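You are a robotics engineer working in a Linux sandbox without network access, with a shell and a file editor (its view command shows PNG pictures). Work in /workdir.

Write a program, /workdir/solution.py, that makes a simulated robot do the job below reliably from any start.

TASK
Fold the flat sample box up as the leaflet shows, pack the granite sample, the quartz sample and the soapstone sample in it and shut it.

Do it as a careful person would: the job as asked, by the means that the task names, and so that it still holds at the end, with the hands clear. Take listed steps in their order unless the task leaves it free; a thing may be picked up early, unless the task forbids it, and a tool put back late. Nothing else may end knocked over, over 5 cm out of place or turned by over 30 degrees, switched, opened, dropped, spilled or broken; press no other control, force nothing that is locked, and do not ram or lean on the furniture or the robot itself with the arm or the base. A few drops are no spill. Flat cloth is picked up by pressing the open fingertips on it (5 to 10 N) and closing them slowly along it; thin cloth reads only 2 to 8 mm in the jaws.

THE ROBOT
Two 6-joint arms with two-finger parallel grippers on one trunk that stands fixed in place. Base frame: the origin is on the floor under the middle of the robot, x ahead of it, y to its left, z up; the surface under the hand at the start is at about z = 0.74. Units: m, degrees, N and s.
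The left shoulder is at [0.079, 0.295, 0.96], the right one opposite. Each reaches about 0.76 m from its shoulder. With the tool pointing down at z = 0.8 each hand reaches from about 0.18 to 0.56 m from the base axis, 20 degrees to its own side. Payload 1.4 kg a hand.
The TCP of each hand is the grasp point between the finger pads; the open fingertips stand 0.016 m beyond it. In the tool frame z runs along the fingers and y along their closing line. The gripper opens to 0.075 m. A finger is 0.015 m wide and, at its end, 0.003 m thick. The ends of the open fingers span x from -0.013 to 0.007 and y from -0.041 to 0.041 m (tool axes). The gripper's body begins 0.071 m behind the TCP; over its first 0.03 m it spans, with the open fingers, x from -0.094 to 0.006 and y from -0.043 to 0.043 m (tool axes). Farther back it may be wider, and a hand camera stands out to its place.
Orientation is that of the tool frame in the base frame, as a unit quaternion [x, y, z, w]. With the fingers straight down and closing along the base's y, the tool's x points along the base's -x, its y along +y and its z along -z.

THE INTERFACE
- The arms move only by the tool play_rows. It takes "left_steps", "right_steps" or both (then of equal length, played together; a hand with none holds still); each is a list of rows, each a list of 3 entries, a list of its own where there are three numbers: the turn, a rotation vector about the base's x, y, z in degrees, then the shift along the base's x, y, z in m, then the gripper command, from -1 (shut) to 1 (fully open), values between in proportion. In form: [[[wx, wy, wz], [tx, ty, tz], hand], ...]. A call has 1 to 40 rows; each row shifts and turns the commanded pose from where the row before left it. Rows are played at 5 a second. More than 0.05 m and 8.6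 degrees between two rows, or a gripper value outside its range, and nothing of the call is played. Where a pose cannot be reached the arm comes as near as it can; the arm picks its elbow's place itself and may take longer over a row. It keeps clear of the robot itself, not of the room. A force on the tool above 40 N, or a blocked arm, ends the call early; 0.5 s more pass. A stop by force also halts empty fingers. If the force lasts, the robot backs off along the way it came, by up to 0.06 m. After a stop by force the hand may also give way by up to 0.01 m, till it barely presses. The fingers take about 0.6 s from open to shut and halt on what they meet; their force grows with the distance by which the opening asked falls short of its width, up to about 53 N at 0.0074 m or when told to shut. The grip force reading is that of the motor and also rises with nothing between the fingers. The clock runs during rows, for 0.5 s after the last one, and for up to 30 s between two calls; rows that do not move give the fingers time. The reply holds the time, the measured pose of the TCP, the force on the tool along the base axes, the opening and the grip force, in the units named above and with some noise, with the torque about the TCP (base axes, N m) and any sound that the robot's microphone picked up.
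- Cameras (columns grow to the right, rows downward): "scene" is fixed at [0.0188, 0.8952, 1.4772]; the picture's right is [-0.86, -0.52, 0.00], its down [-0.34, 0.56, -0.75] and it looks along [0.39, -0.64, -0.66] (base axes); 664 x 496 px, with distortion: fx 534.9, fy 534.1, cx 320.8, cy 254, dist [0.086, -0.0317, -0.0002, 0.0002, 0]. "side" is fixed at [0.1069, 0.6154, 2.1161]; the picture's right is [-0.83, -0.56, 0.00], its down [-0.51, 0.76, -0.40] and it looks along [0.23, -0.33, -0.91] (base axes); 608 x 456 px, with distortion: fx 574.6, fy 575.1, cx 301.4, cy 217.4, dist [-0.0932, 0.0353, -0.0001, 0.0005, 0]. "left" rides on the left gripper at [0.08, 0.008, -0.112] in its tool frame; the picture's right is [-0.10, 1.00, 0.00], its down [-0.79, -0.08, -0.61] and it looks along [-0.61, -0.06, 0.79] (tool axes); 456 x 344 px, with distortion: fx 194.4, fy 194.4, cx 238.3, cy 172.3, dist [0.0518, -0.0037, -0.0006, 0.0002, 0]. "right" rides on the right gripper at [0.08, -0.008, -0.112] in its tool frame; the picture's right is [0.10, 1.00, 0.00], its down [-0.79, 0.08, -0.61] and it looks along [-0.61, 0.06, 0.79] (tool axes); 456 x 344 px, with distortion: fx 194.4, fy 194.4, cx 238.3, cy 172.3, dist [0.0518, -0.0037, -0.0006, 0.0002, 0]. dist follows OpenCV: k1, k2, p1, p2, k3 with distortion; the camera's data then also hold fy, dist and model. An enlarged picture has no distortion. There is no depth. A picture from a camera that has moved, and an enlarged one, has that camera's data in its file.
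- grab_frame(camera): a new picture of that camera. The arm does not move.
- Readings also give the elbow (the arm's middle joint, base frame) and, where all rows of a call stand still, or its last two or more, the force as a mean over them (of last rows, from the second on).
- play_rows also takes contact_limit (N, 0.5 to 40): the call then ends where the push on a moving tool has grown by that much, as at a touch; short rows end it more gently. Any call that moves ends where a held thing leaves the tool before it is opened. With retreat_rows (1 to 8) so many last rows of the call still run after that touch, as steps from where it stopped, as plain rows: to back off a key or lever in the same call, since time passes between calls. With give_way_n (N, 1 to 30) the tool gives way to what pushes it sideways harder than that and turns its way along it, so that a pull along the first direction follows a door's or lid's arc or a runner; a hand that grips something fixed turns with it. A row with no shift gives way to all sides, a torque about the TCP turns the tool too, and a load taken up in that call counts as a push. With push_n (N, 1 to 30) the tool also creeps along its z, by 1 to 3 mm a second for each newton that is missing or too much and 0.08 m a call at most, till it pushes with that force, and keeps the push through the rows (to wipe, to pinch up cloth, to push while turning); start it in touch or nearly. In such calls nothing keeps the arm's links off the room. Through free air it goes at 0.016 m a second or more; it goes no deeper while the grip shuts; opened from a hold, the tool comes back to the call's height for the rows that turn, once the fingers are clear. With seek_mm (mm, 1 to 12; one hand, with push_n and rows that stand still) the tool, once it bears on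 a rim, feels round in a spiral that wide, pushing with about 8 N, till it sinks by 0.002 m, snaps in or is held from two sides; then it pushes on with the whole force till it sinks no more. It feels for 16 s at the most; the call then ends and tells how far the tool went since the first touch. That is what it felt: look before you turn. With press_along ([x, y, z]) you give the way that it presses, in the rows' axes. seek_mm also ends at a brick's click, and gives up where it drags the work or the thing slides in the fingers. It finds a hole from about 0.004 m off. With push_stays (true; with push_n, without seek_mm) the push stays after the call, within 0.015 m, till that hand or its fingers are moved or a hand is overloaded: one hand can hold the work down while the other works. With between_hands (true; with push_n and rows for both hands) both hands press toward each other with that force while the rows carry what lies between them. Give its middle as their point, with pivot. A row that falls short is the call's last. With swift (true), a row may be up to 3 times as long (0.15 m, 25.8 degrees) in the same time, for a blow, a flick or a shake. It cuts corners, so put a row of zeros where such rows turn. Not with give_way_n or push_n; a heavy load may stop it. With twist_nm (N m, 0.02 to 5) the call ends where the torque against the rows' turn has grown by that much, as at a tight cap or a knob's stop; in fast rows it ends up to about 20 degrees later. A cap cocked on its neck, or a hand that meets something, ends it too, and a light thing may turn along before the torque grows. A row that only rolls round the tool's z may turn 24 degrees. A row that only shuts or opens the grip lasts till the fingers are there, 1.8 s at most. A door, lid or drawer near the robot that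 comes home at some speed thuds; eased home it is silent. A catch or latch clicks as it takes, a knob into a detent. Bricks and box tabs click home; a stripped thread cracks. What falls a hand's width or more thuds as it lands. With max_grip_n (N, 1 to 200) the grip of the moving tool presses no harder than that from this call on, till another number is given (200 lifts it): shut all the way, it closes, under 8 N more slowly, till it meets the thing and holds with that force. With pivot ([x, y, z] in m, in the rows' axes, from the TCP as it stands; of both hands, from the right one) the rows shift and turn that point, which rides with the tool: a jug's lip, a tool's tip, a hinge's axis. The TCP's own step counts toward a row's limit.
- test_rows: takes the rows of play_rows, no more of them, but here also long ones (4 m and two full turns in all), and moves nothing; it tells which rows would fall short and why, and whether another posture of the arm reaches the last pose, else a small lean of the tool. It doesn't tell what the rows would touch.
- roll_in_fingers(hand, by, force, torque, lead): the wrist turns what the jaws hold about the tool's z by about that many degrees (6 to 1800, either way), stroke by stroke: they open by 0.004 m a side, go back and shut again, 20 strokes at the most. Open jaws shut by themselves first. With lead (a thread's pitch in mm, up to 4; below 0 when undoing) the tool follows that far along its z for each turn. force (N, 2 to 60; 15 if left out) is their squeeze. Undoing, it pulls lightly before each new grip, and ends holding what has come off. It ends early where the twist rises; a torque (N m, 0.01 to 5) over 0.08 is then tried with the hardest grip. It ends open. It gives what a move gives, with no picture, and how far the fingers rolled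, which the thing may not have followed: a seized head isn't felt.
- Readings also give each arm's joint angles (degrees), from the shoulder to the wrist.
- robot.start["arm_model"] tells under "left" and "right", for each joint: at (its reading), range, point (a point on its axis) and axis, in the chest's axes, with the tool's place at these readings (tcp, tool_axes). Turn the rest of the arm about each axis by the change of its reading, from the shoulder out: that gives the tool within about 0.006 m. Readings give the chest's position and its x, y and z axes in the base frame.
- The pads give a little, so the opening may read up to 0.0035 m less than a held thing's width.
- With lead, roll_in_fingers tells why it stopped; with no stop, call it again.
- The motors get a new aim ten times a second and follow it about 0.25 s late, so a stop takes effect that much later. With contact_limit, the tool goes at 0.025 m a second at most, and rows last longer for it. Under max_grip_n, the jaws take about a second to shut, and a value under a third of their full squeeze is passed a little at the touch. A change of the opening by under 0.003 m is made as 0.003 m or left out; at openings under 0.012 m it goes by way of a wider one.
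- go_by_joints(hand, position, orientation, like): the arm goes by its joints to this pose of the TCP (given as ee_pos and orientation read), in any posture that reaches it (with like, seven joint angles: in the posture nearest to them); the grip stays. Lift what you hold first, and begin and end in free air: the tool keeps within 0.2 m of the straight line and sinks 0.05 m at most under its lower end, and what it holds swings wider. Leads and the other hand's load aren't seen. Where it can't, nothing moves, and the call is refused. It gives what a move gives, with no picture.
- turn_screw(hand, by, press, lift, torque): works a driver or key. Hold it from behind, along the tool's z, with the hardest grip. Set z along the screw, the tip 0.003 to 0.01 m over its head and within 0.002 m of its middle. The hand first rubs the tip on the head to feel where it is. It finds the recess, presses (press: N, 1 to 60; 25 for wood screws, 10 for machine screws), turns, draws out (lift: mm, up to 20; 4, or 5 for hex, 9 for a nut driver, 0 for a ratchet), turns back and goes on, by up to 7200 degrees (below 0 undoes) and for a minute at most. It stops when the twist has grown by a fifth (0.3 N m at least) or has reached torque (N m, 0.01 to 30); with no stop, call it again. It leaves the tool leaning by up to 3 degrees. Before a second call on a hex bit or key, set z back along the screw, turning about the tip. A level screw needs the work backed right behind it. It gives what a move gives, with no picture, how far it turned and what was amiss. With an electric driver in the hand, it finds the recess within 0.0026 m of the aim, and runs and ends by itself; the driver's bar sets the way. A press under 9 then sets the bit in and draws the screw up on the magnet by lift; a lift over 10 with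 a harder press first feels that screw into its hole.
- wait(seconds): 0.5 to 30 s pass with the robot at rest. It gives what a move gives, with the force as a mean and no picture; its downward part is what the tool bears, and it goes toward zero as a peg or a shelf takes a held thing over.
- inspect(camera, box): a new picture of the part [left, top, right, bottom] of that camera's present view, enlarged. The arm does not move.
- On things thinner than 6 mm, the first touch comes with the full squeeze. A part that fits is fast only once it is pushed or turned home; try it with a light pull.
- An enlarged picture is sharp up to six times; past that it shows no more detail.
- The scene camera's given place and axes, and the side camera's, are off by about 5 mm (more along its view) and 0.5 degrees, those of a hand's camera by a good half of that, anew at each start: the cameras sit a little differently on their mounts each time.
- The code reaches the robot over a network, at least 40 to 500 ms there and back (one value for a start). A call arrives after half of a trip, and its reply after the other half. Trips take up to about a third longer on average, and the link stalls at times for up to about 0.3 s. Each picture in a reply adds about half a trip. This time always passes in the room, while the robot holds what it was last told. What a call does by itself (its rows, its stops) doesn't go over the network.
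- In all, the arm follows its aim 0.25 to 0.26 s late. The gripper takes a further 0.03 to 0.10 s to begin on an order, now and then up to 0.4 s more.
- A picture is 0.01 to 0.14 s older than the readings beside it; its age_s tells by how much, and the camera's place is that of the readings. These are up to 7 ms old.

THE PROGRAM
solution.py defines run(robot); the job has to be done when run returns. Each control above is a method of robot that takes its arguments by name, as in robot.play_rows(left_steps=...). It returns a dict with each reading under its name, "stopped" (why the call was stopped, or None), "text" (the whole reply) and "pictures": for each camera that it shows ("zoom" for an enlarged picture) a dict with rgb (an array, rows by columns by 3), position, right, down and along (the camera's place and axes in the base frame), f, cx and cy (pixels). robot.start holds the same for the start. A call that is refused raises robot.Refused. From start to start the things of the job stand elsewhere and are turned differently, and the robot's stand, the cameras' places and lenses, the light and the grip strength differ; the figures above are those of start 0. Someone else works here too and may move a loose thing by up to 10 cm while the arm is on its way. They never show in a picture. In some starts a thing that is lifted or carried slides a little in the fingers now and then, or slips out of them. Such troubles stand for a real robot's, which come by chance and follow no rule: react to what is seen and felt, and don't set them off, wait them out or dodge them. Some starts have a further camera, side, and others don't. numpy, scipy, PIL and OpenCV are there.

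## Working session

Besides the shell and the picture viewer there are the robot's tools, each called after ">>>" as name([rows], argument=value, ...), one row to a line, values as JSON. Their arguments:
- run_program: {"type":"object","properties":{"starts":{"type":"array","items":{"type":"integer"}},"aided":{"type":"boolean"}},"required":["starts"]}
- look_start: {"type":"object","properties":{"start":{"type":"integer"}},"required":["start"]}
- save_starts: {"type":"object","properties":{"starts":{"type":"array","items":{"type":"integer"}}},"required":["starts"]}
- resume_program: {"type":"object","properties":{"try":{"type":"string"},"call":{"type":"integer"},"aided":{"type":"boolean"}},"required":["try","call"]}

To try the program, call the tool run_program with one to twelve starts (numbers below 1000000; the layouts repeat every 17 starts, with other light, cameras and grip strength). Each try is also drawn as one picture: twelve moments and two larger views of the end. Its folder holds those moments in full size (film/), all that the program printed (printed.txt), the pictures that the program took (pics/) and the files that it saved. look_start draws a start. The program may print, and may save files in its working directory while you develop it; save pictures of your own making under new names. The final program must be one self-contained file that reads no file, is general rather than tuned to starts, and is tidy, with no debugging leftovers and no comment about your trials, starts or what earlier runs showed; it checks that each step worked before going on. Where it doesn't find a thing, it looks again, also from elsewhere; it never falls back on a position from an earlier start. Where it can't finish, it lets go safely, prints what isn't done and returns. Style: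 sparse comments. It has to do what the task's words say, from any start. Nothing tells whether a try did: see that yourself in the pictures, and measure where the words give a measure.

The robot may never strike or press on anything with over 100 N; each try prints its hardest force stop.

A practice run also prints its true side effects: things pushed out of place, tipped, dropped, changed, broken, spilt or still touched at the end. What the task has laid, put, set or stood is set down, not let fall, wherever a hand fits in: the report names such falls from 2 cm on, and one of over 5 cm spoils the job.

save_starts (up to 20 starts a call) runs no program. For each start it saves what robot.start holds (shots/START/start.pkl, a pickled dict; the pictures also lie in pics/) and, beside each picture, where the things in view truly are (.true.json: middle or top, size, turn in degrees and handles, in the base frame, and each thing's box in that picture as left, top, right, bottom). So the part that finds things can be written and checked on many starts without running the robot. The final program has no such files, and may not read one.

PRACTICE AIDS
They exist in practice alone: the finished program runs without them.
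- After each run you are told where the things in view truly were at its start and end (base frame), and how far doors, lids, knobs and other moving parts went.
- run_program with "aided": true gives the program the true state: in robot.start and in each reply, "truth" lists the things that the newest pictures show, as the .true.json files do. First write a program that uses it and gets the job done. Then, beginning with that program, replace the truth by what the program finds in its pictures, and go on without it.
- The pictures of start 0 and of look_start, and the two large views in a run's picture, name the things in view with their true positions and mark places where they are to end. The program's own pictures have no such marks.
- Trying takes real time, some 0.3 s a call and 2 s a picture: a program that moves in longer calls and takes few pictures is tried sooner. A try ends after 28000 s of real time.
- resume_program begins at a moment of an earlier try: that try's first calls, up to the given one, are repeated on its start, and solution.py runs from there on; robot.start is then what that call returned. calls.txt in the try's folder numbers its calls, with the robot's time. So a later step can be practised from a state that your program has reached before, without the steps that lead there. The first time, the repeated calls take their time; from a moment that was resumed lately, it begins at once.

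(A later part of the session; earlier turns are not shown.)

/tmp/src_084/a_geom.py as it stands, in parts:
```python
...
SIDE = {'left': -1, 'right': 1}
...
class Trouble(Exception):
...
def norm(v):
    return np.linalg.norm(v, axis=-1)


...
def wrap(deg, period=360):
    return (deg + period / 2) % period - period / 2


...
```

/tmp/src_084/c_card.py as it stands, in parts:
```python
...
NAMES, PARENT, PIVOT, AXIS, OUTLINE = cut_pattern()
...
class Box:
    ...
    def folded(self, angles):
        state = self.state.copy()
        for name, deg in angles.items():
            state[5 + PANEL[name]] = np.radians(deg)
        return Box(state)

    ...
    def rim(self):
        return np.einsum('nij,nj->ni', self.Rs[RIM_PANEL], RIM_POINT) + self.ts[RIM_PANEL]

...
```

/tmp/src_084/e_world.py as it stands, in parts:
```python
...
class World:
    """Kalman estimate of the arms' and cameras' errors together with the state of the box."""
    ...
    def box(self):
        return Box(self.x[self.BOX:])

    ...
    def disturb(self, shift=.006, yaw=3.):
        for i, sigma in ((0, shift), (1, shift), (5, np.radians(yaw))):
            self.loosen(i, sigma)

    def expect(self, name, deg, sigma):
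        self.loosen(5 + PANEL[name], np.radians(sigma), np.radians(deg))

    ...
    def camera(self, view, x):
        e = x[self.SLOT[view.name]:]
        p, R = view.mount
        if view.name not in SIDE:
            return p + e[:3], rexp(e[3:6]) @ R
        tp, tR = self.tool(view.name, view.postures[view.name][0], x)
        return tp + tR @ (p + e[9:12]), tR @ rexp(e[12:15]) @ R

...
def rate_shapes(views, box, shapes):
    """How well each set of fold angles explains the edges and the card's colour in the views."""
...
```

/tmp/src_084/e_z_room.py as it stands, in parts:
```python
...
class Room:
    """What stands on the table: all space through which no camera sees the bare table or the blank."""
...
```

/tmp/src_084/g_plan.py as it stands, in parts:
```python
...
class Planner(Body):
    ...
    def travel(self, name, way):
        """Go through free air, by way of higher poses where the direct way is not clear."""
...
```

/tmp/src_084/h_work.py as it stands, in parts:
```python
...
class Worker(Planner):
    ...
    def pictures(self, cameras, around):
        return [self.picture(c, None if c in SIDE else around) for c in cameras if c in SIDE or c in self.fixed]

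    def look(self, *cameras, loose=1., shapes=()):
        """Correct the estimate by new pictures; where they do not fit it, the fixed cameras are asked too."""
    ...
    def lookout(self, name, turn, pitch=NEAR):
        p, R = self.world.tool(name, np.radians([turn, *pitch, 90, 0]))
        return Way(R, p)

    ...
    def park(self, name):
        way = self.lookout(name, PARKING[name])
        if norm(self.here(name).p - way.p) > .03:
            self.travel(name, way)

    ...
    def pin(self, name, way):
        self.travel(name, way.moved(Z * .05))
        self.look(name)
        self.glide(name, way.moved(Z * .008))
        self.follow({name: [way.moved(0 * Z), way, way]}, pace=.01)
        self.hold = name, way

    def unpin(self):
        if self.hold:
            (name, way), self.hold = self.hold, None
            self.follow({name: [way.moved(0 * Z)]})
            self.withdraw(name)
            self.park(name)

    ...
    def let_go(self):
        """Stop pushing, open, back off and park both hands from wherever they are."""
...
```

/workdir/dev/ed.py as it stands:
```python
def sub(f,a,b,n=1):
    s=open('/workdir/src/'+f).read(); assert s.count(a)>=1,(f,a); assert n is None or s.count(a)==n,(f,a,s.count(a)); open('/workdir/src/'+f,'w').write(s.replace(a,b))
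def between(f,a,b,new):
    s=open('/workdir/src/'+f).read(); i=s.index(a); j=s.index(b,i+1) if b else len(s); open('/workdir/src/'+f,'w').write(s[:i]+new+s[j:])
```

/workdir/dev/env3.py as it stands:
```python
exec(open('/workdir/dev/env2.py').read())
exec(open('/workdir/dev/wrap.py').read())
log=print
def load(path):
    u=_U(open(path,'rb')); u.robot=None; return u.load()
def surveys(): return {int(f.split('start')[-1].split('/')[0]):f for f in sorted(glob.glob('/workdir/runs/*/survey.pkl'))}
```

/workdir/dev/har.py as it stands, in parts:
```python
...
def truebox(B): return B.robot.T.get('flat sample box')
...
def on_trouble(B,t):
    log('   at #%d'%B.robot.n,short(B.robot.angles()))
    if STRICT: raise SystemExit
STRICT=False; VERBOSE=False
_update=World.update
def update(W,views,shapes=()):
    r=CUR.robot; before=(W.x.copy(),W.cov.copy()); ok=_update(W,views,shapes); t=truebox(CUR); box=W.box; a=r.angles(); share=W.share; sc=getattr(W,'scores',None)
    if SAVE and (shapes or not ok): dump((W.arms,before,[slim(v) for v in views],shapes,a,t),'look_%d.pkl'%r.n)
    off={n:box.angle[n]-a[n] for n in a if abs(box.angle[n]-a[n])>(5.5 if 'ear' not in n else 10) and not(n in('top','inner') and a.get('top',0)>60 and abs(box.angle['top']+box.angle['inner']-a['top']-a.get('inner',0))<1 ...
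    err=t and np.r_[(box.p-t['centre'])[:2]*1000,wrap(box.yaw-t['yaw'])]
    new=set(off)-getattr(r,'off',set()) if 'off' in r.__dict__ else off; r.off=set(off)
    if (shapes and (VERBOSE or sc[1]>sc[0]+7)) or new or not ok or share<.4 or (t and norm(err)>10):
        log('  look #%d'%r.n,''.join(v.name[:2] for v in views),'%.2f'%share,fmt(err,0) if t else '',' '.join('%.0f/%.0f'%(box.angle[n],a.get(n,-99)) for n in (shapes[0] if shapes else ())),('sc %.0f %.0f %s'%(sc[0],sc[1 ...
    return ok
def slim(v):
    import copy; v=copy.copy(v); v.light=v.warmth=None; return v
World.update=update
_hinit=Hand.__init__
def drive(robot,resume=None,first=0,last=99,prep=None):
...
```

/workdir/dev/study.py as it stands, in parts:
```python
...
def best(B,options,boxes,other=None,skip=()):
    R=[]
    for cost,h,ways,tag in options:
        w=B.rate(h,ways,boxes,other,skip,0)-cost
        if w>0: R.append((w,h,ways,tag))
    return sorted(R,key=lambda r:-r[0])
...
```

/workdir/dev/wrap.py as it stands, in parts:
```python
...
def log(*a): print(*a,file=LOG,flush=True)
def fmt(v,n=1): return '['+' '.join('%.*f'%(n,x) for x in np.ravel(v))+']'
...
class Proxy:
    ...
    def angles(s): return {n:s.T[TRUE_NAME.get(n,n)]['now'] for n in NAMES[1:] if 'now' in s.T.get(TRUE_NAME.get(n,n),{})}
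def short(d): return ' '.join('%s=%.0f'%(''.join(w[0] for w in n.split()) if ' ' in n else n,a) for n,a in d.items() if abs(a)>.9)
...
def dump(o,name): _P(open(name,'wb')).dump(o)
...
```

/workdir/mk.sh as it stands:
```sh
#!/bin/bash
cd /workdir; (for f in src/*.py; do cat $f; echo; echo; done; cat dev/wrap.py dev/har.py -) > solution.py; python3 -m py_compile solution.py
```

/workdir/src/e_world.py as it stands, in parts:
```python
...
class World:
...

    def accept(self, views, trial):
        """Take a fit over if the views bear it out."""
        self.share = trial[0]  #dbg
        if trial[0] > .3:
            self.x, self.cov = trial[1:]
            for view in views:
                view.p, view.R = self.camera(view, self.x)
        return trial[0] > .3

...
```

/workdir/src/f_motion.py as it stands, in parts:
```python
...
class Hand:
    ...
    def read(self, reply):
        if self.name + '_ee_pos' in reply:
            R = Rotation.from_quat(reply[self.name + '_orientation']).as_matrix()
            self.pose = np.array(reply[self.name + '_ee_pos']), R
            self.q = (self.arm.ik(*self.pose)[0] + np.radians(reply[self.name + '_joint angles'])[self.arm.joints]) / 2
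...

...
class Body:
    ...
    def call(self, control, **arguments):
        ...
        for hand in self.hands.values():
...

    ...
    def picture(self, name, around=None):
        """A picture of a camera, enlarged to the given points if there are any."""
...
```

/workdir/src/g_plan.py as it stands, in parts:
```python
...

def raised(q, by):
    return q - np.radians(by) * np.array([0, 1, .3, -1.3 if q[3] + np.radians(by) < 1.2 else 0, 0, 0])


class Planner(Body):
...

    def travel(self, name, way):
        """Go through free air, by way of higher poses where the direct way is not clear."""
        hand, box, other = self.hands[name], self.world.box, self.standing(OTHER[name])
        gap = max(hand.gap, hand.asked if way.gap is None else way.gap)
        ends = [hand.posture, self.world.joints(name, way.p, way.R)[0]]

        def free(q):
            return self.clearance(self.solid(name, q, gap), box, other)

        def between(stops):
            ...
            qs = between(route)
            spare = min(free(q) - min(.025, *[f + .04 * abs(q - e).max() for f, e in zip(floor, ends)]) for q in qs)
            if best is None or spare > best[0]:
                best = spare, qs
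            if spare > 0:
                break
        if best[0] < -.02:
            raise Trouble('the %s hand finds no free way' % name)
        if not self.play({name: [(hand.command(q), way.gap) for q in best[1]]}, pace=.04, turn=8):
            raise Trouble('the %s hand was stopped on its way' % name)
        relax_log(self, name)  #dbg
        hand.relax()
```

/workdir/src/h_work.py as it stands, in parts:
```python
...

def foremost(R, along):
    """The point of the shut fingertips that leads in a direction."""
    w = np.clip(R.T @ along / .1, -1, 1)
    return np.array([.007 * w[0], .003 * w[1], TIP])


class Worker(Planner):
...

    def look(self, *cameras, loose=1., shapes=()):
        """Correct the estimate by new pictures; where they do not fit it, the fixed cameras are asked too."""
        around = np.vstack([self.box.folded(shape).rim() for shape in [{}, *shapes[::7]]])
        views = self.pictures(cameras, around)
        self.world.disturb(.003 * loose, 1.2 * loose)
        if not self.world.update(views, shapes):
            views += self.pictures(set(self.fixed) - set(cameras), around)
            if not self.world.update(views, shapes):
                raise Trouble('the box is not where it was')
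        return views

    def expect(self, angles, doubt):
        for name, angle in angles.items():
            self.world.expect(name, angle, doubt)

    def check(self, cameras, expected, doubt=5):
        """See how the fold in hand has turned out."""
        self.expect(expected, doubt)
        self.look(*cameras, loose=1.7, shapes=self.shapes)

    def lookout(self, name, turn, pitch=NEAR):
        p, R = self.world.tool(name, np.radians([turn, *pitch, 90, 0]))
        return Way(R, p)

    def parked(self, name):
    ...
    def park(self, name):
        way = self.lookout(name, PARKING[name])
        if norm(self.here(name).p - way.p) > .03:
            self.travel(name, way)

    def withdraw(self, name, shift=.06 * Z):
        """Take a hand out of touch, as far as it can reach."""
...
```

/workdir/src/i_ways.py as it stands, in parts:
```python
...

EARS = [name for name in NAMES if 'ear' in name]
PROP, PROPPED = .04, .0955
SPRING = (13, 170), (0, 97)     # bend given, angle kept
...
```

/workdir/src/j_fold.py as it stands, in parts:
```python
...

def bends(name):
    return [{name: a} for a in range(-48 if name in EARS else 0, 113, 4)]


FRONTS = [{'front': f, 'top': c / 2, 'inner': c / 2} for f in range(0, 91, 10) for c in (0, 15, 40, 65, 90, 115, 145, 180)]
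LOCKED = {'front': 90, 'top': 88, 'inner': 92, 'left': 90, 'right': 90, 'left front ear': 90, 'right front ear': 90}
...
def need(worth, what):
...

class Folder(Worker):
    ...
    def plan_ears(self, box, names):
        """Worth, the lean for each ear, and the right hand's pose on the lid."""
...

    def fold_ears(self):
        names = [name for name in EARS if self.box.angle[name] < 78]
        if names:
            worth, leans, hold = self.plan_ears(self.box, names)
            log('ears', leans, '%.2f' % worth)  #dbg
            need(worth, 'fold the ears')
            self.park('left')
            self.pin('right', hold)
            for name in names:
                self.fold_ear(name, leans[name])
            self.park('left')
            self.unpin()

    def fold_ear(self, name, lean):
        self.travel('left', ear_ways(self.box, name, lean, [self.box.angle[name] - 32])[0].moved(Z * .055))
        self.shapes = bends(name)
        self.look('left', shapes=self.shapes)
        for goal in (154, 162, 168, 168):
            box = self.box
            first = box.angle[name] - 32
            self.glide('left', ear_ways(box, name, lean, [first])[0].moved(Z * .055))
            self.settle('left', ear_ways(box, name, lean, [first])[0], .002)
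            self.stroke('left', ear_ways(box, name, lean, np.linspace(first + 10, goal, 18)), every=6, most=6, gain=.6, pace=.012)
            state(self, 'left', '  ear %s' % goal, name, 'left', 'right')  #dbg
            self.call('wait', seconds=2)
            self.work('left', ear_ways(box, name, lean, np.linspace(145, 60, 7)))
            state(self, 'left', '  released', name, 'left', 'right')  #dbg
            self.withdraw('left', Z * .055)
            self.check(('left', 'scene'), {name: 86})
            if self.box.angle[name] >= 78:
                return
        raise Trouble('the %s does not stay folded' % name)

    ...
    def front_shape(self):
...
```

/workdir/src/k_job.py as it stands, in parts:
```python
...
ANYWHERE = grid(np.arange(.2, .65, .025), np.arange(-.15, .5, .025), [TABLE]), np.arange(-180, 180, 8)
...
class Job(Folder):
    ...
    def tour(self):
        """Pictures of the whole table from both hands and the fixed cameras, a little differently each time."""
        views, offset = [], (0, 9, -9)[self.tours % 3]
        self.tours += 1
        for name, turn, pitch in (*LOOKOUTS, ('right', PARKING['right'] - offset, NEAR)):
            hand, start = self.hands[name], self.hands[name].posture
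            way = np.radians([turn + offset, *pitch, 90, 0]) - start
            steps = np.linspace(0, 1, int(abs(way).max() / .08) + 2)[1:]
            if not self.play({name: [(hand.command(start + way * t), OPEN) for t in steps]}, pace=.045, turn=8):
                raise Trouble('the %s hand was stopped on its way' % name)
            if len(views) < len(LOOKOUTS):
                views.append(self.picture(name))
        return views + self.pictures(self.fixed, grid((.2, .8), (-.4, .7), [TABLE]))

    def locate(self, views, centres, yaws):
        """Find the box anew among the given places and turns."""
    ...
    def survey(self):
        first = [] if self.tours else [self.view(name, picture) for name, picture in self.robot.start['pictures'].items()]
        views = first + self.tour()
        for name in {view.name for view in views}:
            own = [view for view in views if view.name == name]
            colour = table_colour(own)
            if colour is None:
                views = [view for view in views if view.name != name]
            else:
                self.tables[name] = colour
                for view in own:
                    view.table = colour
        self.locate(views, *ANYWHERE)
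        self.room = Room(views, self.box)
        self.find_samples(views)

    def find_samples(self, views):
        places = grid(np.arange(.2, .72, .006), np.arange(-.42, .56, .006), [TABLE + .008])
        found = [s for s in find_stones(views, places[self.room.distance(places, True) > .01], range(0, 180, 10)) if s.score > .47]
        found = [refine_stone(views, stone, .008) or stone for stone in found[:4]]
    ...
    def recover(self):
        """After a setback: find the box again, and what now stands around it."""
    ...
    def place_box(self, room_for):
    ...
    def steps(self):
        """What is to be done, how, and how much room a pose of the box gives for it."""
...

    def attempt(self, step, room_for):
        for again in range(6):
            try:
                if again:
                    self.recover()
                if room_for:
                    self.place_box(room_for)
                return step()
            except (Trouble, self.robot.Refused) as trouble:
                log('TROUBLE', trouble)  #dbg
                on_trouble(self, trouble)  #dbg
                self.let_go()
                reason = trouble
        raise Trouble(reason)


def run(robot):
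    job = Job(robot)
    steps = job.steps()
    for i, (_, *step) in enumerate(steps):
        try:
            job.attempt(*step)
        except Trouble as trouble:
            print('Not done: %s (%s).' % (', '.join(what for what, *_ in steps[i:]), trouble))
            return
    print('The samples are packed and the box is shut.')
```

View /tmp/a.png

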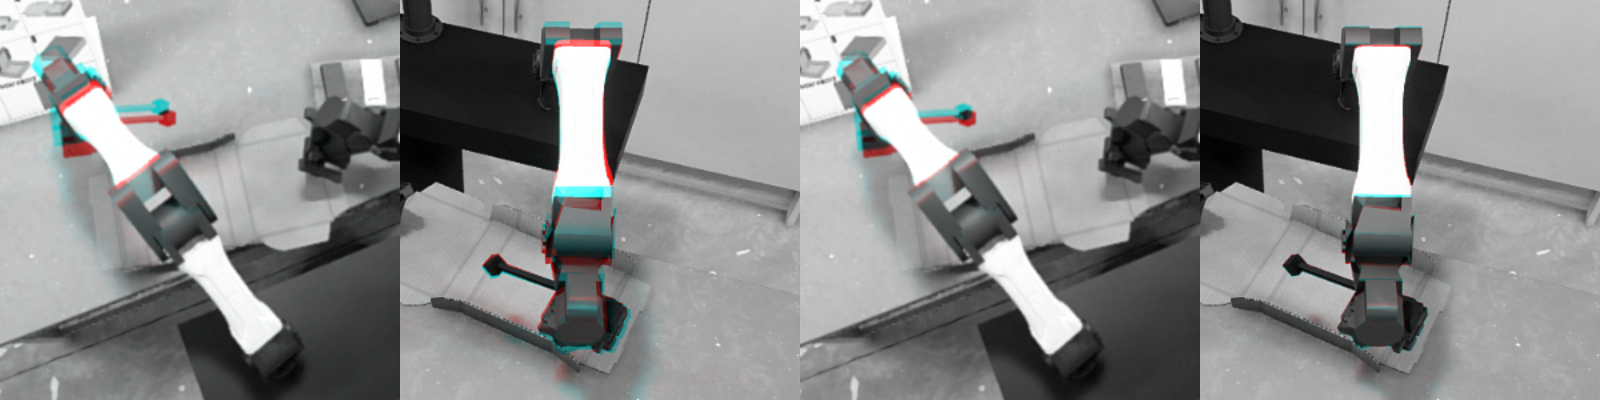

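```bash
cd /workdir && cat > /tmp/p.py <<'E'
exec(open('/workdir/dev/ed.py').read())
sub('g_plan','''    def travel(self, name, way):
        """Go through free air, by way of higher poses where the direct way is not clear."""''','''    def travel(self, name, way, rest=REST):
        """Go through free air, by way of higher poses where the direct way is not clear."""''')
sub('g_plan','''for q in best[1]]}, pace=.04, turn=8):''','''for q in best[1] + ends[1:] * rest]}, pace=.04, turn=8):''')
sub('g_plan','''def raised(q, by):''','''REST = 9                    # rows for which the arm goes on settling after a fast move, unseen by its motors


def raised(q, by):''')
sub('h_work','''            self.travel(name, way)

    def withdraw''','''            self.travel(name, way, 0)

    def withdraw''')
between('h_work','    def look(','    def expect(','''    def look(self, *cameras, loose=1., shapes=()):
        """Correct the estimate by new pictures; where they fit it poorly, look again, with the fixed cameras too."""
        around = np.vstack([self.box.folded(shape).rim() for shape in [{}, *shapes[::7]]])
        views = self.pictures(cameras, around)
        self.world.disturb(.003 * loose, 1.2 * loose)
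        if not self.world.accept(views, self.world.trial(views, shapes), .42):
            self.call('wait', seconds=1.5)
            views = self.pictures([*cameras, *[name for name in self.fixed if name not in cameras]], around)
            if not self.world.update(views, shapes):
                raise Trouble('the box is not where it was')
        return views

    def review(self, views, names):
        """Judge anew how each of these panels stands."""
        for name in names:
            shapes = [{name: self.box.angle[name]}] + bends(name)
            scores = rate_shapes(views, self.box, shapes)
            review_log(self, name, shapes, scores)  #dbg
            if scores.max() > scores[0] + 5:
                self.expect(shapes[scores.argmax()], 5)
        if not self.world.update(views):
            raise Trouble('the box is not where it was')

''')
sub('h_work','''def foremost(''','''def bends(name):
    return [{name: a} for a in range(-48 if name in EARS else 0, 113, 4)]


def foremost(''')
sub('j_fold','''def bends(name):
    return [{name: a} for a in range(-48 if name in EARS else 0, 113, 4)]


''','')
sub('i_ways','''EARS = [name for name in NAMES if 'ear' in name]
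''','')
sub('c_card','''SLOTS = ''','''EARS = [name for name in NAMES if 'ear' in name]
SLOTS = ''')
between('e_world','    def accept(','    def update(','''    def accept(self, views, trial, least=.3):
        """Take a fit over if the views bear it out."""
        self.share = trial[0]  #dbg
        if trial[0] > least:
            self.x, self.cov = trial[1:]
            for view in views:
                view.p, view.R = self.camera(view, self.x)
        return trial[0] > least

''')
sub('k_job','''            steps = np.linspace(0, 1, int(abs(way).max() / .08) + 2)[1:]
''','''            steps = [*np.linspace(0, 1, int(abs(way).max() / .08) + 2)[1:], 1, 1, 1, 1]
''')
between('j_fold','    def fold_ears(','    def fold_ear(','''    def loose_ears(self):
        return [name for name in EARS if self.box.angle[name] < 78]

    def fold_ears(self):
        for _ in range(3):
            names = self.loose_ears()
            if not names:
                return
            worth, leans, hold = self.plan_ears(self.box, names)
            log('ears', leans, '%.2f' % worth)  #dbg
            need(worth, 'fold the ears')
            self.park('left')
            self.pin('right', hold)
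            for name in names:
                self.fold_ear(name, leans[name])
            self.travel('left', self.lookout('left', -12))
            views = [self.picture('left')]
            self.park('left')
            self.unpin()
            self.world.disturb()
            views += self.pictures(self.fixed, self.box.folded(dict.fromkeys(EARS, 0)).rim())
            self.review(views, SIDE)
            self.review(views, EARS)
        raise Trouble('an ear does not stay folded')

''')
E
python3 /tmp/p.py; cat dev/ed.py; python3 - <<'E'
s=open('/workdir/dev/har.py').read()
a=s.index('_update=World.update'); b=s.index('def slim')
new='''def review_log(B,name,shapes,scores):
    A=np.array([s[name] for s in shapes]); t=B.robot.angles()[name]; far=abs(A-t)>20
    if VERBOSE or scores[~far].max()<scores[far].max()+8 or scores.max()>scores[0]+5: log('  review',name,'est %.0f best %.0f true %.0f'%(A[0],A[scores.argmax()],t),'sc %.0f near %.0f far %.0f'%(scores[0],scores[~far].max(),scores[far].max()))
_trial,_accept=World.trial,World.accept
def trial(W,views,shapes,pose=None):
    r=_trial(W,views,shapes,pose); CUR.robot.shapes=shapes; return r
def accept(W,views,tr,least=.3):
    r=CUR.robot; shapes=r.shapes; before=(W.x.copy(),W.cov.copy()); ok=_accept(W,views,tr,least); t=truebox(CUR); box=W.box; a=r.angles(); share=tr[0]; sc=getattr(W,'scores',None)
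    if SAVE and (shapes or not ok or SAVE>1): dump((W.arms,before,[slim(v) for v in views],shapes,a,t),'look_%d.pkl'%r.n)
    off={n:box.angle[n]-a[n] for n in a if abs(box.angle[n]-a[n])>(5.5 if 'ear' not in n else 10) and not(n in('top','inner') and a.get('top',0)>60 and abs(box.angle['top']+box.angle['inner']-a['top']-a.get('inner',0))<12)}
    err=t and np.r_[(box.p-t['centre'])[:2]*1000,wrap(box.yaw-t['yaw'])]
    new=set(off)-getattr(r,'off',set()) if 'off' in r.__dict__ else off; r.off=set(off)
    if (shapes and (VERBOSE or sc[1]>sc[0]+7)) or new or not ok or share<.4 or (t and norm(err)>10):
        log('  look #%d'%r.n,''.join(v.name[:2] for v in views),'%.2f'%share,'' if ok else 'NO',fmt(err,0) if t else '',' '.join('%.0f/%.0f'%(box.angle[n],a.get(n,-99)) for n in (shapes[0] if shapes else ())),('sc %.0f %.0f %s'%(sc[0],sc[1],fmt(list(sc[2].values()),0)) if shapes else ''),('OFF '+short(off)) if off else '')
    return ok
'''
s=s[:a]+new+s[b:].replace('World.update=update','World.trial=trial; World.accept=accept')
open('/workdir/dev/har.py','w').write(s)
E
echo "def review_log(*a): pass" >> dev/off.py
```

```text
def sub(f,a,b,n=1):
    s=open('/workdir/src/'+f).read(); assert s.count(a)>=1,(f,a); assert n is None or s.count(a)==n,(f,a,s.count(a)); open('/workdir/src/'+f,'w').write(s.replace(a,b))
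def between(f,a,b,new):
    s=open('/workdir/src/'+f).read(); i=s.index(a); j=s.index(b,i+1) if b else len(s); open('/workdir/src/'+f,'w').write(s[:i]+new+s[j:])Traceback (most recent call last):
  File "/tmp/p.py", line 2, in <module>
    sub('g_plan','''    def travel(self, name, way):
    ~~~^^^^^^^^^^^^^^^^^^^^^^^^^^^^^^^^^^^^^^^^^^^^^
            """Go through free air, by way of higher poses where the direct way is not clear."""''','''    def travel(self, name, way, rest=REST):
            ^^^^^^^^^^^^^^^^^^^^^^^^^^^^^^^^^^^^^^^^^^^^^^^^^^^^^^^^^^^^^^^^^^^^^^^^^^^^^^^^^^^^^^^^^^^^^^^^^^^^^^^^^^^^^^^^^^^^^^^^^^^^^^^^^^^^^^
            """Go through free air, by way of higher poses where the direct way is not clear."""''')
            ^^^^^^^^^^^^^^^^^^^^^^^^^^^^^^^^^^^^^^^^^^^^^^^^^^^^^^^^^^^^^^^^^^^^^^^^^^^^^^^^^^^^^^^^
  File "<string>", line 2, in sub
FileNotFoundError: [Errno 2] No such file or directory: '/workdir/src/g_plan'
```

```bash
cd /workdir && sed -i "s#'/workdir/src/'+f#'/workdir/src/'+f.removesuffix('.py')+'.py'#g" dev/ed.py && python3 - <<'E'
s=open('/tmp/p.py').read()
i=s.index("between('j_fold','    def fold_ears(")
s=s[:i]+"""between('j_fold','    def fold_ears(','    def fold_ear(','''    def loose_ears(self):
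        return [name for name in EARS if self.box.angle[name] < 78]

    def fold_ears(self):
        names = self.loose_ears()
        worth, leans, hold = self.plan_ears(self.box, names)
        log('ears', leans, '%.2f' % worth)  #dbg
        need(worth, 'fold the ears')
        self.park('left')
        self.pin('right', hold)
        for name in names:
            self.fold_ear(name, leans[name])
        self.travel('left', self.lookout('left', -12))
        views = [self.picture('left')]
        self.park('left')
        self.unpin()
        self.world.disturb()
        self.review(views + self.pictures(self.fixed, self.box.folded(dict.fromkeys(EARS, 0)).rim()), [*SIDE, *EARS])

''')
"""
open('/tmp/p.py','w').write(s)
E
python3 /tmp/p.py && grep -n "self.steps\|\.attempt" -r src dev/har.py dev/off.py
```

```text
src/k_job.py:332:            job.attempt(*step)
dev/har.py:59:            B.attempt(*step)
```

```bash
cd /workdir && cat > /tmp/p.py <<'E'
exec(open('/workdir/dev/ed.py').read())
sub('j_fold','''        names = self.loose_ears()
        worth, leans''','''        names = self.loose_ears()
        if not names:
            return
        worth, leans''')
sub('j_fold','''.rim()), [*SIDE, *EARS])
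''','''.rim()), [*SIDE, *EARS])
        if self.loose_ears():
            raise Trouble('an ear does not stay folded')
''')
sub('k_job','''            self.locate(views, *ANYWHERE)
        self.room = Room(views, self.box)
        self.find_samples(views)

    # ---''','''            self.locate(views, *ANYWHERE)
        if self.front_shape()[0] < 45:
            self.review(views, [*SIDE, *EARS])
        self.room = Room(views, self.box)
        self.find_samples(views)

    # ---''')
between('k_job','    def attempt(','def run(','''    def undone(self, step):
        """Whether a setback has undone an earlier step that can still be done again."""
        if self.front_shape()[0] >= 45:
            return False
        if step == self.raise_sides:
            return min(self.box.angle[wall] for wall in SIDE) < 60
        return step == self.fold_ears and bool(self.loose_ears())

    def attempt(self, steps):
        """Do the last of these steps."""
        for again in range(6):
            try:
                if again:
                    self.recover()
                for _, step, room_for in steps:
                    if step == steps[-1][1] or self.undone(step):
                        if room_for:
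                            self.place_box(room_for)
                        step()
                return
            except (Trouble, self.robot.Refused) as trouble:
                log('TROUBLE', trouble)  #dbg
                on_trouble(self, trouble)  #dbg
                self.let_go()
                reason = trouble
        raise Trouble(reason)


''')
sub('k_job','''    for i, (_, *step) in enumerate(steps):
        try:
            job.attempt(*step)''','''    for i in range(len(steps)):
        try:
            job.attempt(steps[:i + 1])''')
s=open('/workdir/dev/har.py').read().replace("B.attempt(*step)","B.attempt(B.steps()[:i+1])"); open('/workdir/dev/har.py','w').write(s)
E
python3 /tmp/p.py && ./mk.sh <<'E'
SAVE=True; VERBOSE=False
_rl=review_log
def review_log(B,*a):
    global VERBOSE
    VERBOSE=True; _rl(B,*a); VERBOSE=False
def run(robot): drive(robot)
E
rm -rf /tmp/src_097; cp -r src /tmp/src_097
```

```text
(no output)
```

>>> run_program(starts=[0,4,6,8,10,11,12,13,14,15,16], aided=true)

```text
start 0: the program ran to its end; ended at 1134 s after 587 calls; force stops 0; side effects: none; picture: runs/097_start0/film.png
truly, at the start (base frame, m): flat sample box middle [0.327, 0.181, 0.741], turned -100.0 degrees; granite sample middle [0.325, -0.084, 0.764], turned -21.0 degrees; flat sample box inside top [0.329, 0.181, 0.743], turned -100.0 degrees; quartz sample middle [0.396, -0.114, 0.764], turned -26.0 degrees; soapstone sample middle [0.468, -0.145, 0.764], turned -22.0 degrees; stone sample board middle [0.396, -0.114, 0.747], turned -23.0 degrees; flat sample box left side middle [0.348, 0.298, 0.741], turned to 0.0 degrees (shut 90.0, open 0.0); flat sample box back wall middle [0.429, 0.163, 0.741], turned to -0.0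 degrees (shut 90.0, open 0.0); flat sample box front wall middle [0.225, 0.2, 0.741], turned to -0.0 degrees (shut 90.0, open 0.0); flat sample box left back ear middle [0.449, 0.28, 0.741], turned to 0.0 degrees (shut 90.0, open 0.0); flat sample box left front ear middle [0.244, 0.316, 0.741], turned to -0.0 degrees (shut 90.0, open 0.0); flat sample box wall top middle [0.201, 0.204, 0.741], turned to -0.0 degrees (shut 90.0, open 0.0); flat sample box right side middle [0.306, 0.065, 0.741], turned to 0.0 degrees (shut 90.0, open 0.0); flat sample box inner wall middle [0.177, 0.208, 0.741], turned to -0.0 degrees (shut 90.0, open 0.0); flat sample box right back ear middle [0.407, 0.047, 0.741], turned to 0.0 degrees (shut 90.0, open 0.0); flat sample box right front ear middle [0.203, 0.084, 0.741], turned to -0.0 degrees (shut 90.0, open 0.0)
truly, at the end (base frame, m): flat sample box middle [0.391, 0.315, 0.741], turned 175.0 degrees; granite sample middle [0.335, 0.316, 0.753], turned -5.0 degrees; flat sample box inside top [0.391, 0.314, 0.743], turned 175.0 degrees; quartz sample middle [0.444, 0.303, 0.753], turned -5.0 degrees; soapstone sample middle [0.388, 0.305, 0.753], turned -4.0 degrees; flat sample box right front ear middle [0.329, 0.399, 0.763], turned to 89.5 degrees (shut 90.0, open 0.0); flat sample box wall top middle [0.398, 0.393, 0.784], turned to 94.0 degrees (shut 90.0, open 0.0); flat sample box right side middle [0.295, 0.323, 0.763], turned to 89.9 degrees (shut 90.0, open 0.0); flat sample box right lid wing middle [0.298, 0.318, 0.765], turned to 87.5 degrees (shut 90.0, open 0.0); flat sample box front wall middle [0.398, 0.397, 0.763], turned to 89.4 degrees (shut 90.0, open 0.0); flat sample box inner wall middle [0.398,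 0.39, 0.763], turned to 85.7 degrees (shut 90.0, open 0.0); flat sample box lid flap middle [0.397, 0.385, 0.761], turned to 83.5 degrees (shut 90.0, open 0.0); scrap tray middle [0.55, -0.295, 0.753], turned -90.0 degrees; stone sample board middle [0.396, -0.114, 0.747], turned -23.0 degrees; flat sample box lid middle [0.391, 0.308, 0.781], turned to 95.3 degrees (shut 90.0, open 0.0); flat sample box left front ear middle [0.467, 0.387, 0.763], turned to 89.5 degrees (shut 90.0, open 0.0)
truly, parts that move: flat sample box left side turns from 90 (shut) to 0 (open) degrees: 0 at the start, 0 to 142.4 on the way, 89.7 at the end; flat sample box back wall turns from 90 (shut) to 0 (open) degrees: -0 at the start, -3.7 to 90.7 on the way, 87.2 at the end; flat sample box front wall turns from 90 (shut) to 0 (open) degrees: -0 at the start, -6.3 to 91.6 on the way, 89.4 at the end; flat sample box left back ear turns from 90 (shut) to 0 (open) degrees: 0 at the start, -17.3 to 153.3 on the way, 91.4 at the end; flat sample box left front ear turns from 90 (shut) to 0 (open) degrees: -0 at the start, -17.4 to 158.9 on the way, 89.5 at the end; flat sample box wall top turns from 90 (shut) to 0 (open) degrees: -0 at the start, -0 to 94.4 on the way, 94 at the end; flat sample box right side turns from 90 (shut) to 0 (open) degrees: 0 at the start, 0 to 139.5 on the way, 89.9 at the end; flat sample box inner wall turns from 90 (shut) to 0 (open) degrees: -0 at the start, -0 to 108.9 on the way, 85.7 at the end
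DONE

start 4: the program ran to its end; ended at 1452 s after 731 calls; force stops 4, the hardest at 56 N; side effects: none; picture: runs/097_start4/film.png
truly, at the start (base frame, m): flat sample box middle [0.419, 0.265, 0.741], turned -108.0 degrees; granite sample middle [0.484, -0.012, 0.764], turned -104.0 degrees; flat sample box inside top [0.42, 0.264, 0.743], turned -108.0 degrees; quartz sample middle [0.462, -0.086, 0.764], turned -109.0 degrees; soapstone sample middle [0.441, -0.161, 0.764], turned -105.0 degrees; flat sample box right front ear middle [0.282, 0.185, 0.741], turned to -0.0 degrees (shut 90.0, open 0.0); flat sample box right side middle [0.383, 0.152, 0.741], turned to 0.0 degrees (shut 90.0, open 0.0); flat sample box front wall middle [0.32, 0.296, 0.741], turned to -0.0 degrees (shut 90.0, open 0.0); flat sample box wall top middle [0.297, 0.304, 0.741], turned to -0.0 degrees (shut 90.0, open 0.0); flat sample box inner wall middle [0.273, 0.311, 0.741], turned to -0.0 degrees (shut 90.0, open 0.0); flat sample box right back ear middle [0.48, 0.121, 0.741], turned to 0.0 degrees (shut 90.0, open 0.0); flat sample box back wall middle [0.517, 0.233, 0.741], turned to -0.0 degrees (shut 90.0, open 0.0); flat sample box left front ear middle [0.354, 0.409, 0.741], turned to -0.0 degrees (shut 90.0, open 0.0); flat sample box left side middle [0.455, 0.377, 0.741], turned to 0.0 degrees (shut 90.0, open 0.0); flat sample box right lid wing middle [0.58, 0.099, 0.741], turned to 0.0 degrees (shut 90.0, open 0.0); flat sample box left back ear middle [0.552, 0.346, 0.741], turned to 0.0 degrees (shut 90.0, open 0.0)
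truly, at the end (base frame, m): flat sample box middle [0.357, 0.338, 0.741], turned 174.0 degrees; granite sample middle [0.298, 0.331, 0.753], turned 175.0 degrees; flat sample box inside top [0.357, 0.336, 0.743], turned 174.0 degrees; quartz sample middle [0.408, 0.324, 0.753], turned 174.0 degrees; soapstone sample middle [0.355, 0.331, 0.753], turned 174.0 degrees; flat sample box wall top middle [0.365, 0.416, 0.784], turned to 94.7 degrees (shut 90.0, open 0.0); flat sample box right side middle [0.261, 0.347, 0.763], turned to 89.7 degrees (shut 90.0, open 0.0); flat sample box front wall middle [0.365, 0.419, 0.763], turned to 89.4 degrees (shut 90.0, open 0.0); flat sample box inner wall middle [0.364, 0.412, 0.763], turned to 84.4 degrees (shut 90.0, open 0.0); stone sample board middle [0.462, -0.086, 0.747], turned -106.0 degrees; flat sample box left front ear middle [0.434, 0.409, 0.763], turned to 89.5 degrees (shut 90.0, open 0.0); flat sample box right back ear middle [0.277, 0.266, 0.763], turned to 87.7 degrees (shut 90.0, open 0.0)
truly, parts that move: flat sample box right front ear turns from 90 (shut) to 0 (open) degrees: -0 at the start, -14.2 to 170.2 on the way, 89.5 at the end; flat sample box right side turns from 90 (shut) to 0 (open) degrees: 0 at the start, 0 to 141.2 on the way, 89.7 at the end; flat sample box front wall turns from 90 (shut) to 0 (open) degrees: -0 at the start, -6.3 to 91 on the way, 89.4 at the end; flat sample box wall top turns from 90 (shut) to 0 (open) degrees: -0 at the start, -0 to 94.8 on the way, 94.7 at the end; flat sample box inner wall turns from 90 (shut) to 0 (open) degrees: -0 at the start, -0 to 110.3 on the way, 84.4 at the end; flat sample box right back ear turns from 90 (shut) to 0 (open) degrees: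 0 at the start, -14.2 to 160.1 on the way, 87.7 at the end; flat sample box back wall turns from 90 (shut) to 0 (open) degrees: -0 at the start, -0.1 to 1.6 on the way, 0 at the end; flat sample box left front ear turns from 90 (shut) to 0 (open) degrees: -0 at the start, -24.7 to 153.8 on the way, 89.5 at the end
GAVE UP the left hand met too much resistance

start 6: the program ran to its end; ended at 1992 s after 914 calls; force stops 3, the hardest at 40 N; side effects: none; picture: runs/097_start6/film.png
truly, at the start (base frame, m): flat sample box middle [0.481, 0.151, 0.741], turned -65.0 degrees; granite sample middle [0.425, -0.078, 0.764], turned -89.0 degrees; flat sample box inside top [0.482, 0.151, 0.743], turned -65.0 degrees; quartz sample middle [0.424, -0.156, 0.764], turned -94.0 degrees; soapstone sample middle [0.423, -0.234, 0.764], turned -90.0 degrees; flat sample box inner wall middle [0.343, 0.085, 0.741], turned to 0.0 degrees (shut 90.0, open 0.0); flat sample box wall top middle [0.365, 0.096, 0.741], turned to -0.0 degrees (shut 90.0, open 0.0); stone sample board middle [0.424, -0.156, 0.747], turned -91.0 degrees; flat sample box front wall middle [0.387, 0.106, 0.741], turned to -0.0 degrees (shut 90.0, open 0.0); flat sample box left front ear middle [0.335, 0.212, 0.741], turned to -0.0 degrees (shut 90.0, open 0.0); flat sample box right front ear middle [0.436, -0.001, 0.741], turned to -0.0 degrees (shut 90.0, open 0.0); flat sample box left side middle [0.43, 0.257, 0.741], turned to 0.0 degrees (shut 90.0, open 0.0); flat sample box right side middle [0.531, 0.044, 0.741], turned to 0.0 degrees (shut 90.0, open 0.0); flat sample box back wall middle [0.574, 0.195, 0.741], turned to -0.0 degrees (shut 90.0, open 0.0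); flat sample box left back ear middle [0.523, 0.301, 0.741], turned to 0.0 degrees (shut 90.0, open 0.0); flat sample box right back ear middle [0.624, 0.088, 0.741], turned to 0.0 degrees (shut 90.0, open 0.0)
truly, at the end (base frame, m): flat sample box middle [0.381, 0.32, 0.741], turned -179.0 degrees; granite sample middle [0.324, 0.32, 0.753], turned -178.0 degrees; flat sample box inside top [0.381, 0.319, 0.743], turned -179.0 degrees; quartz sample middle [0.433, 0.319, 0.753], turned 1.0 degrees; soapstone sample middle [0.378, 0.31, 0.753], turned -180.0 degrees; flat sample box right front ear middle [0.31, 0.397, 0.763], turned to 89.5 degrees (shut 90.0, open 0.0); flat sample box wall top middle [0.379, 0.399, 0.784], turned to 94.9 degrees (shut 90.0, open 0.0); flat sample box front wall middle [0.379, 0.402, 0.763], turned to 89.3 degrees (shut 90.0, open 0.0); flat sample box right side middle [0.284, 0.318, 0.763], turned to 89.8 degrees (shut 90.0, open 0.0); stone sample board middle [0.424, -0.156, 0.747], turned -91.0 degrees; flat sample box inner wall middle [0.379, 0.395, 0.763], turned to 84.1 degrees (shut 90.0, open 0.0); flat sample box right lid wing middle [0.289, 0.314, 0.765], turned to 89.9 degrees (shut 90.0, open 0.0); flat sample box lid flap middle [0.379, 0.39, 0.761], turned to 84.3 degrees (shut 90.0, open 0.0); flat sample box lid middle [0.381, 0.313, 0.781], turned to 95.2 degrees (shut 90.0, open 0.0); flat sample box left front ear middle [0.449, 0.4, 0.763], turned to 89.5 degrees (shut 90.0, open 0.0); flat sample box right back ear middle [0.31, 0.24, 0.763], turned to 89.3 degrees (shut 90.0, open 0.0)
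truly, parts that move: flat sample box inner wall turns from 90 (shut) to 0 (open) degrees: 0 at the start, 0 to 108.3 on the way, 84.1 at the end; flat sample box wall top turns from 90 (shut) to 0 (open) degrees: -0 at the start, -0 to 97.6 on the way, 94.9 at the end; flat sample box front wall turns from 90 (shut) to 0 (open) degrees: -0 at the start, -8.2 to 91.5 on the way, 89.3 at the end; flat sample box left front ear turns from 90 (shut) to 0 (open) degrees: -0 at the start, -13.7 to 153.2 on the way, 89.5 at the end; flat sample box right front ear turns from 90 (shut) to 0 (open) degrees: -0 at the start, -15.4 to 154.7 on the way, 89.5 at the end; flat sample box left side turns from 90 (shut) to 0 (open) degrees: 0 at the start, 0 to 140.9 on the way, 89.8 at the end; flat sample box right side turns from 90 (shut) to 0 (open) degrees: 0 at the start, 0 to 143.4 on the way, 89.8 at the end; flat sample box back wall turns from 90 (shut) to 0 (open) degrees: -0 at the start, -4.3 to 90.7 on the way, 87.2 at the end
DONE

start 8: the program ran to its end; ended at 1089 s after 463 calls; force stops 0; side effects: none; picture: runs/097_start8/film.png
truly, at the start (base frame, m): flat sample box middle [0.424, 0.183, 0.741], turned -85.0 degrees; granite sample middle [0.473, -0.099, 0.764], turned 10.0 degrees; flat sample box inside top [0.426, 0.183, 0.743], turned -85.0 degrees; quartz sample middle [0.55, -0.088, 0.764], turned 5.0 degrees; soapstone sample middle [0.627, -0.077, 0.764], turned 9.0 degrees; flat sample box front wall middle [0.321, 0.173, 0.741], turned to -0.0 degrees (shut 90.0, open 0.0); flat sample box left side middle [0.413, 0.3, 0.741], turned to 0.0 degrees (shut 90.0, open 0.0); flat sample box wall top middle [0.297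, 0.171, 0.741], turned to -0.0 degrees (shut 90.0, open 0.0); flat sample box left front ear middle [0.309, 0.29, 0.741], turned to -0.0 degrees (shut 90.0, open 0.0); flat sample box inner wall middle [0.272, 0.169, 0.741], turned to -0.0 degrees (shut 90.0, open 0.0); flat sample box right front ear middle [0.33, 0.055, 0.741], turned to -0.0 degrees (shut 90.0, open 0.0); flat sample box back wall middle [0.527, 0.192, 0.741], turned to -0.0 degrees (shut 90.0, open 0.0); flat sample box left back ear middle [0.516, 0.309, 0.741], turned to 0.0 degrees (shut 90.0, open 0.0); flat sample box right side middle [0.435, 0.065, 0.741], turned to 0.0 degrees (shut 90.0, open 0.0); stone sample board middle [0.55, -0.088, 0.747], turned 8.0 degrees; flat sample box right back ear middle [0.537, 0.075, 0.741], turned to 0.0 degrees (shut 90.0, open 0.0)
truly, at the end (base frame, m): flat sample box middle [0.392, 0.306, 0.741], turned 178.0 degrees; granite sample middle [0.333, 0.308, 0.753], turned -2.0 degrees; flat sample box inside top [0.392, 0.304, 0.743], turned 178.0 degrees; quartz sample middle [0.44, 0.294, 0.753], turned -3.0 degrees; soapstone sample middle [0.627, -0.077, 0.764], turned 9.0 degrees; flat sample box right front ear middle [0.326, 0.387, 0.763], turned to 89.5 degrees (shut 90.0, open 0.0); flat sample box wall top middle [0.395, 0.384, 0.784], turned to 93.8 degrees (shut 90.0, open 0.0); flat sample box right side middle [0.296, 0.309, 0.763], turned to 89.5 degrees (shut 90.0, open 0.0); flat sample box front wall middle [0.396, 0.387, 0.763], turned to 89.3 degrees (shut 90.0, open 0.0); flat sample box inner wall middle [0.395, 0.38, 0.763], turned to 85.2 degrees (shut 90.0, open 0.0); flat sample box left front ear middle [0.465, 0.381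, 0.763], turned to 89.5 degrees (shut 90.0, open 0.0); flat sample box right back ear middle [0.317, 0.228, 0.763], turned to 84.9 degrees (shut 90.0, open 0.0); scrap tray middle [0.65, -0.295, 0.753], turned -90.0 degrees; stone sample board middle [0.55, -0.088, 0.747], turned 8.0 degrees; flat sample box left side middle [0.489, 0.302, 0.763], turned to 89.7 degrees (shut 90.0, open 0.0)
truly, parts that move: flat sample box front wall turns from 90 (shut) to 0 (open) degrees: -0 at the start, -7 to 90.9 on the way, 89.3 at the end; flat sample box left side turns from 90 (shut) to 0 (open) degrees: 0 at the start, 0 to 142.7 on the way, 89.7 at the end; flat sample box wall top turns from 90 (shut) to 0 (open) degrees: -0 at the start, -0 to 93.9 on the way, 93.8 at the end; flat sample box left front ear turns from 90 (shut) to 0 (open) degrees: -0 at the start, -18.3 to 159.7 on the way, 89.5 at the end; flat sample box inner wall turns from 90 (shut) to 0 (open) degrees: -0 at the start, -0 to 110.2 on the way, 85.2 at the end; flat sample box right front ear turns from 90 (shut) to 0 (open) degrees: -0 at the start, -21 to 164.5 on the way, 89.5 at the end; flat sample box back wall turns from 90 (shut) to 0 (open) degrees: -0 at the start, -0.5 to 0.1 on the way, 0 at the end; flat sample box left back ear turns from 90 (shut) to 0 (open) degrees: 0 at the start, -18.2 to 152.4 on the way, 87.1 at the end
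GAVE UP there is no room to take the soapstone sample

start 10: the program ran to its end; ended at 1242 s after 613 calls; force stops 0; side effects: none; picture: runs/097_start10/film.png
truly, at the start (base frame, m): flat sample box middle [0.441, 0.18, 0.741], turned -87.0 degrees; granite sample middle [0.319, -0.104, 0.764], turned -1.0 degrees; flat sample box inside top [0.443, 0.181, 0.743], turned -87.0 degrees; quartz sample middle [0.397, -0.108, 0.764], turned -6.0 degrees; soapstone sample middle [0.475, -0.112, 0.764], turned -2.0 degrees; flat sample box wall top middle [0.313, 0.174, 0.741], turned to -0.0 degrees (shut 90.0, open 0.0); flat sample box inner wall middle [0.289, 0.173, 0.741], turned to 0.0 degrees (shut 90.0, open 0.0); flat sample box front wall middle [0.338, 0.176, 0.741], turned to -0.0 degrees (shut 90.0, open 0.0); flat sample box right front ear middle [0.342, 0.058, 0.741], turned to -0.0 degrees (shut 90.0, open 0.0); flat sample box left front ear middle [0.33, 0.293, 0.741], turned to -0.0 degrees (shut 90.0, open 0.0); flat sample box right side middle [0.447, 0.062, 0.741], turned to 0.0 degrees (shut 90.0, open 0.0); flat sample box left side middle [0.436, 0.299, 0.741], turned to 0.0 degrees (shut 90.0, open 0.0); flat sample box back wall middle [0.544, 0.185, 0.741], turned to -0.0 degrees (shut 90.0, open 0.0); flat sample box right back ear middle [0.549, 0.068, 0.741], turned to 0.0 degrees (shut 90.0, open 0.0); stone sample board middle [0.397, -0.108, 0.747], turned -3.0 degrees; flat sample box left back ear middle [0.538, 0.303, 0.741], turned to 0.0 degrees (shut 90.0, open 0.0)
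truly, at the end (base frame, m): flat sample box middle [0.381, 0.339, 0.741], turned -176.0 degrees; granite sample middle [0.322, 0.332, 0.753], turned 4.0 degrees; flat sample box inside top [0.381, 0.338, 0.743], turned -176.0 degrees; quartz sample middle [0.43, 0.34, 0.753], turned 4.0 degrees; soapstone sample middle [0.378, 0.333, 0.753], turned 4.0 degrees; flat sample box right front ear middle [0.305, 0.412, 0.763], turned to 89.5 degrees (shut 90.0, open 0.0); flat sample box wall top middle [0.375, 0.418, 0.784], turned to 93.7 degrees (shut 90.0, open 0.0); flat sample box front wall middle [0.374, 0.421, 0.763], turned to 89.4 degrees (shut 90.0, open 0.0); flat sample box inner wall middle [0.375, 0.414, 0.763], turned to 86.2 degrees (shut 90.0, open 0.0); flat sample box right side middle [0.284, 0.332, 0.763], turned to 89.7 degrees (shut 90.0, open 0.0); flat sample box lid flap middle [0.375, 0.41, 0.761], turned to 83.3 degrees (shut 90.0, open 0.0); flat sample box right lid wing middle [0.289, 0.327, 0.765], turned to 90.6 degrees (shut 90.0, open 0.0); flat sample box lid middle [0.381, 0.332, 0.781], turned to 95.2 degrees (shut 90.0, open 0.0); flat sample box left front ear middle [0.444, 0.423, 0.763], turned to 89.5 degrees (shut 90.0, open 0.0); stone sample board middle [0.397, -0.108, 0.747], turned -3.0 degrees; flat sample box right back ear middle [0.315, 0.256, 0.763], turned to 89.8 degrees (shut 90.0, open 0.0)
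truly, parts that move: flat sample box wall top turns from 90 (shut) to 0 (open) degrees: -0 at the start, -0 to 94.1 on the way, 93.7 at the end; flat sample box inner wall turns from 90 (shut) to 0 (open) degrees: 0 at the start, 0 to 110.4 on the way, 86.2 at the end; flat sample box front wall turns from 90 (shut) to 0 (open) degrees: -0 at the start, -6.2 to 90.9 on the way, 89.4 at the end; flat sample box right front ear turns from 90 (shut) to 0 (open) degrees: -0 at the start, -21.6 to 163.8 on the way, 89.5 at the end; flat sample box left front ear turns from 90 (shut) to 0 (open) degrees: -0 at the start, -19.4 to 154.1 on the way, 89.5 at the end; flat sample box right side turns from 90 (shut) to 0 (open) degrees: 0 at the start, 0 to 144 on the way, 89.7 at the end; flat sample box left side turns from 90 (shut) to 0 (open) degrees: 0 at the start, 0 to 143.1 on the way, 89.7 at the end; flat sample box back wall turns from 90 (shut) to 0 (open) degrees: -0 at the start, -0.5 to 90.8 on the way, 87.2 at the end
DONE

start 11: the program ran to its end; ended at 1217 s after 602 calls; force stops 0; side effects: none; picture: runs/097_start11/film.png
truly, at the start (base frame, m): flat sample box middle [0.335, 0.148, 0.741], turned -2.0 degrees; granite sample middle [0.385, -0.128, 0.764], turned -137.0 degrees; flat sample box inside top [0.335, 0.15, 0.743], turned -2.0 degrees; quartz sample middle [0.325, -0.178, 0.764], turned -142.0 degrees; soapstone sample middle [0.266, -0.229, 0.764], turned -138.0 degrees; flat sample box front wall middle [0.332, 0.045, 0.741], turned to -0.0 degrees (shut 90.0, open 0.0); flat sample box left side middle [0.217, 0.151, 0.741], turned to 0.0 degrees (shut 90.0, open 0.0); flat sample box wall top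 middle [0.332, 0.02, 0.741], turned to -0.0 degrees (shut 90.0, open 0.0); flat sample box left front ear middle [0.214, 0.046, 0.741], turned to -0.0 degrees (shut 90.0, open 0.0); flat sample box inner wall middle [0.331, -0.004, 0.741], turned to 0.0 degrees (shut 90.0, open 0.0); flat sample box back wall middle [0.338, 0.251, 0.741], turned to -0.0 degrees (shut 90.0, open 0.0); flat sample box right side middle [0.454, 0.145, 0.741], turned to 0.0 degrees (shut 90.0, open 0.0); flat sample box left back ear middle [0.221, 0.254, 0.741], turned to 0.0 degrees (shut 90.0, open 0.0); flat sample box right front ear middle [0.45, 0.039, 0.741], turned to -0.0 degrees (shut 90.0, open 0.0); stone sample board middle [0.325, -0.178, 0.747], turned -139.0 degrees; flat sample box right back ear middle [0.456, 0.247, 0.741], turned to 0.0 degrees (shut 90.0, open 0.0)
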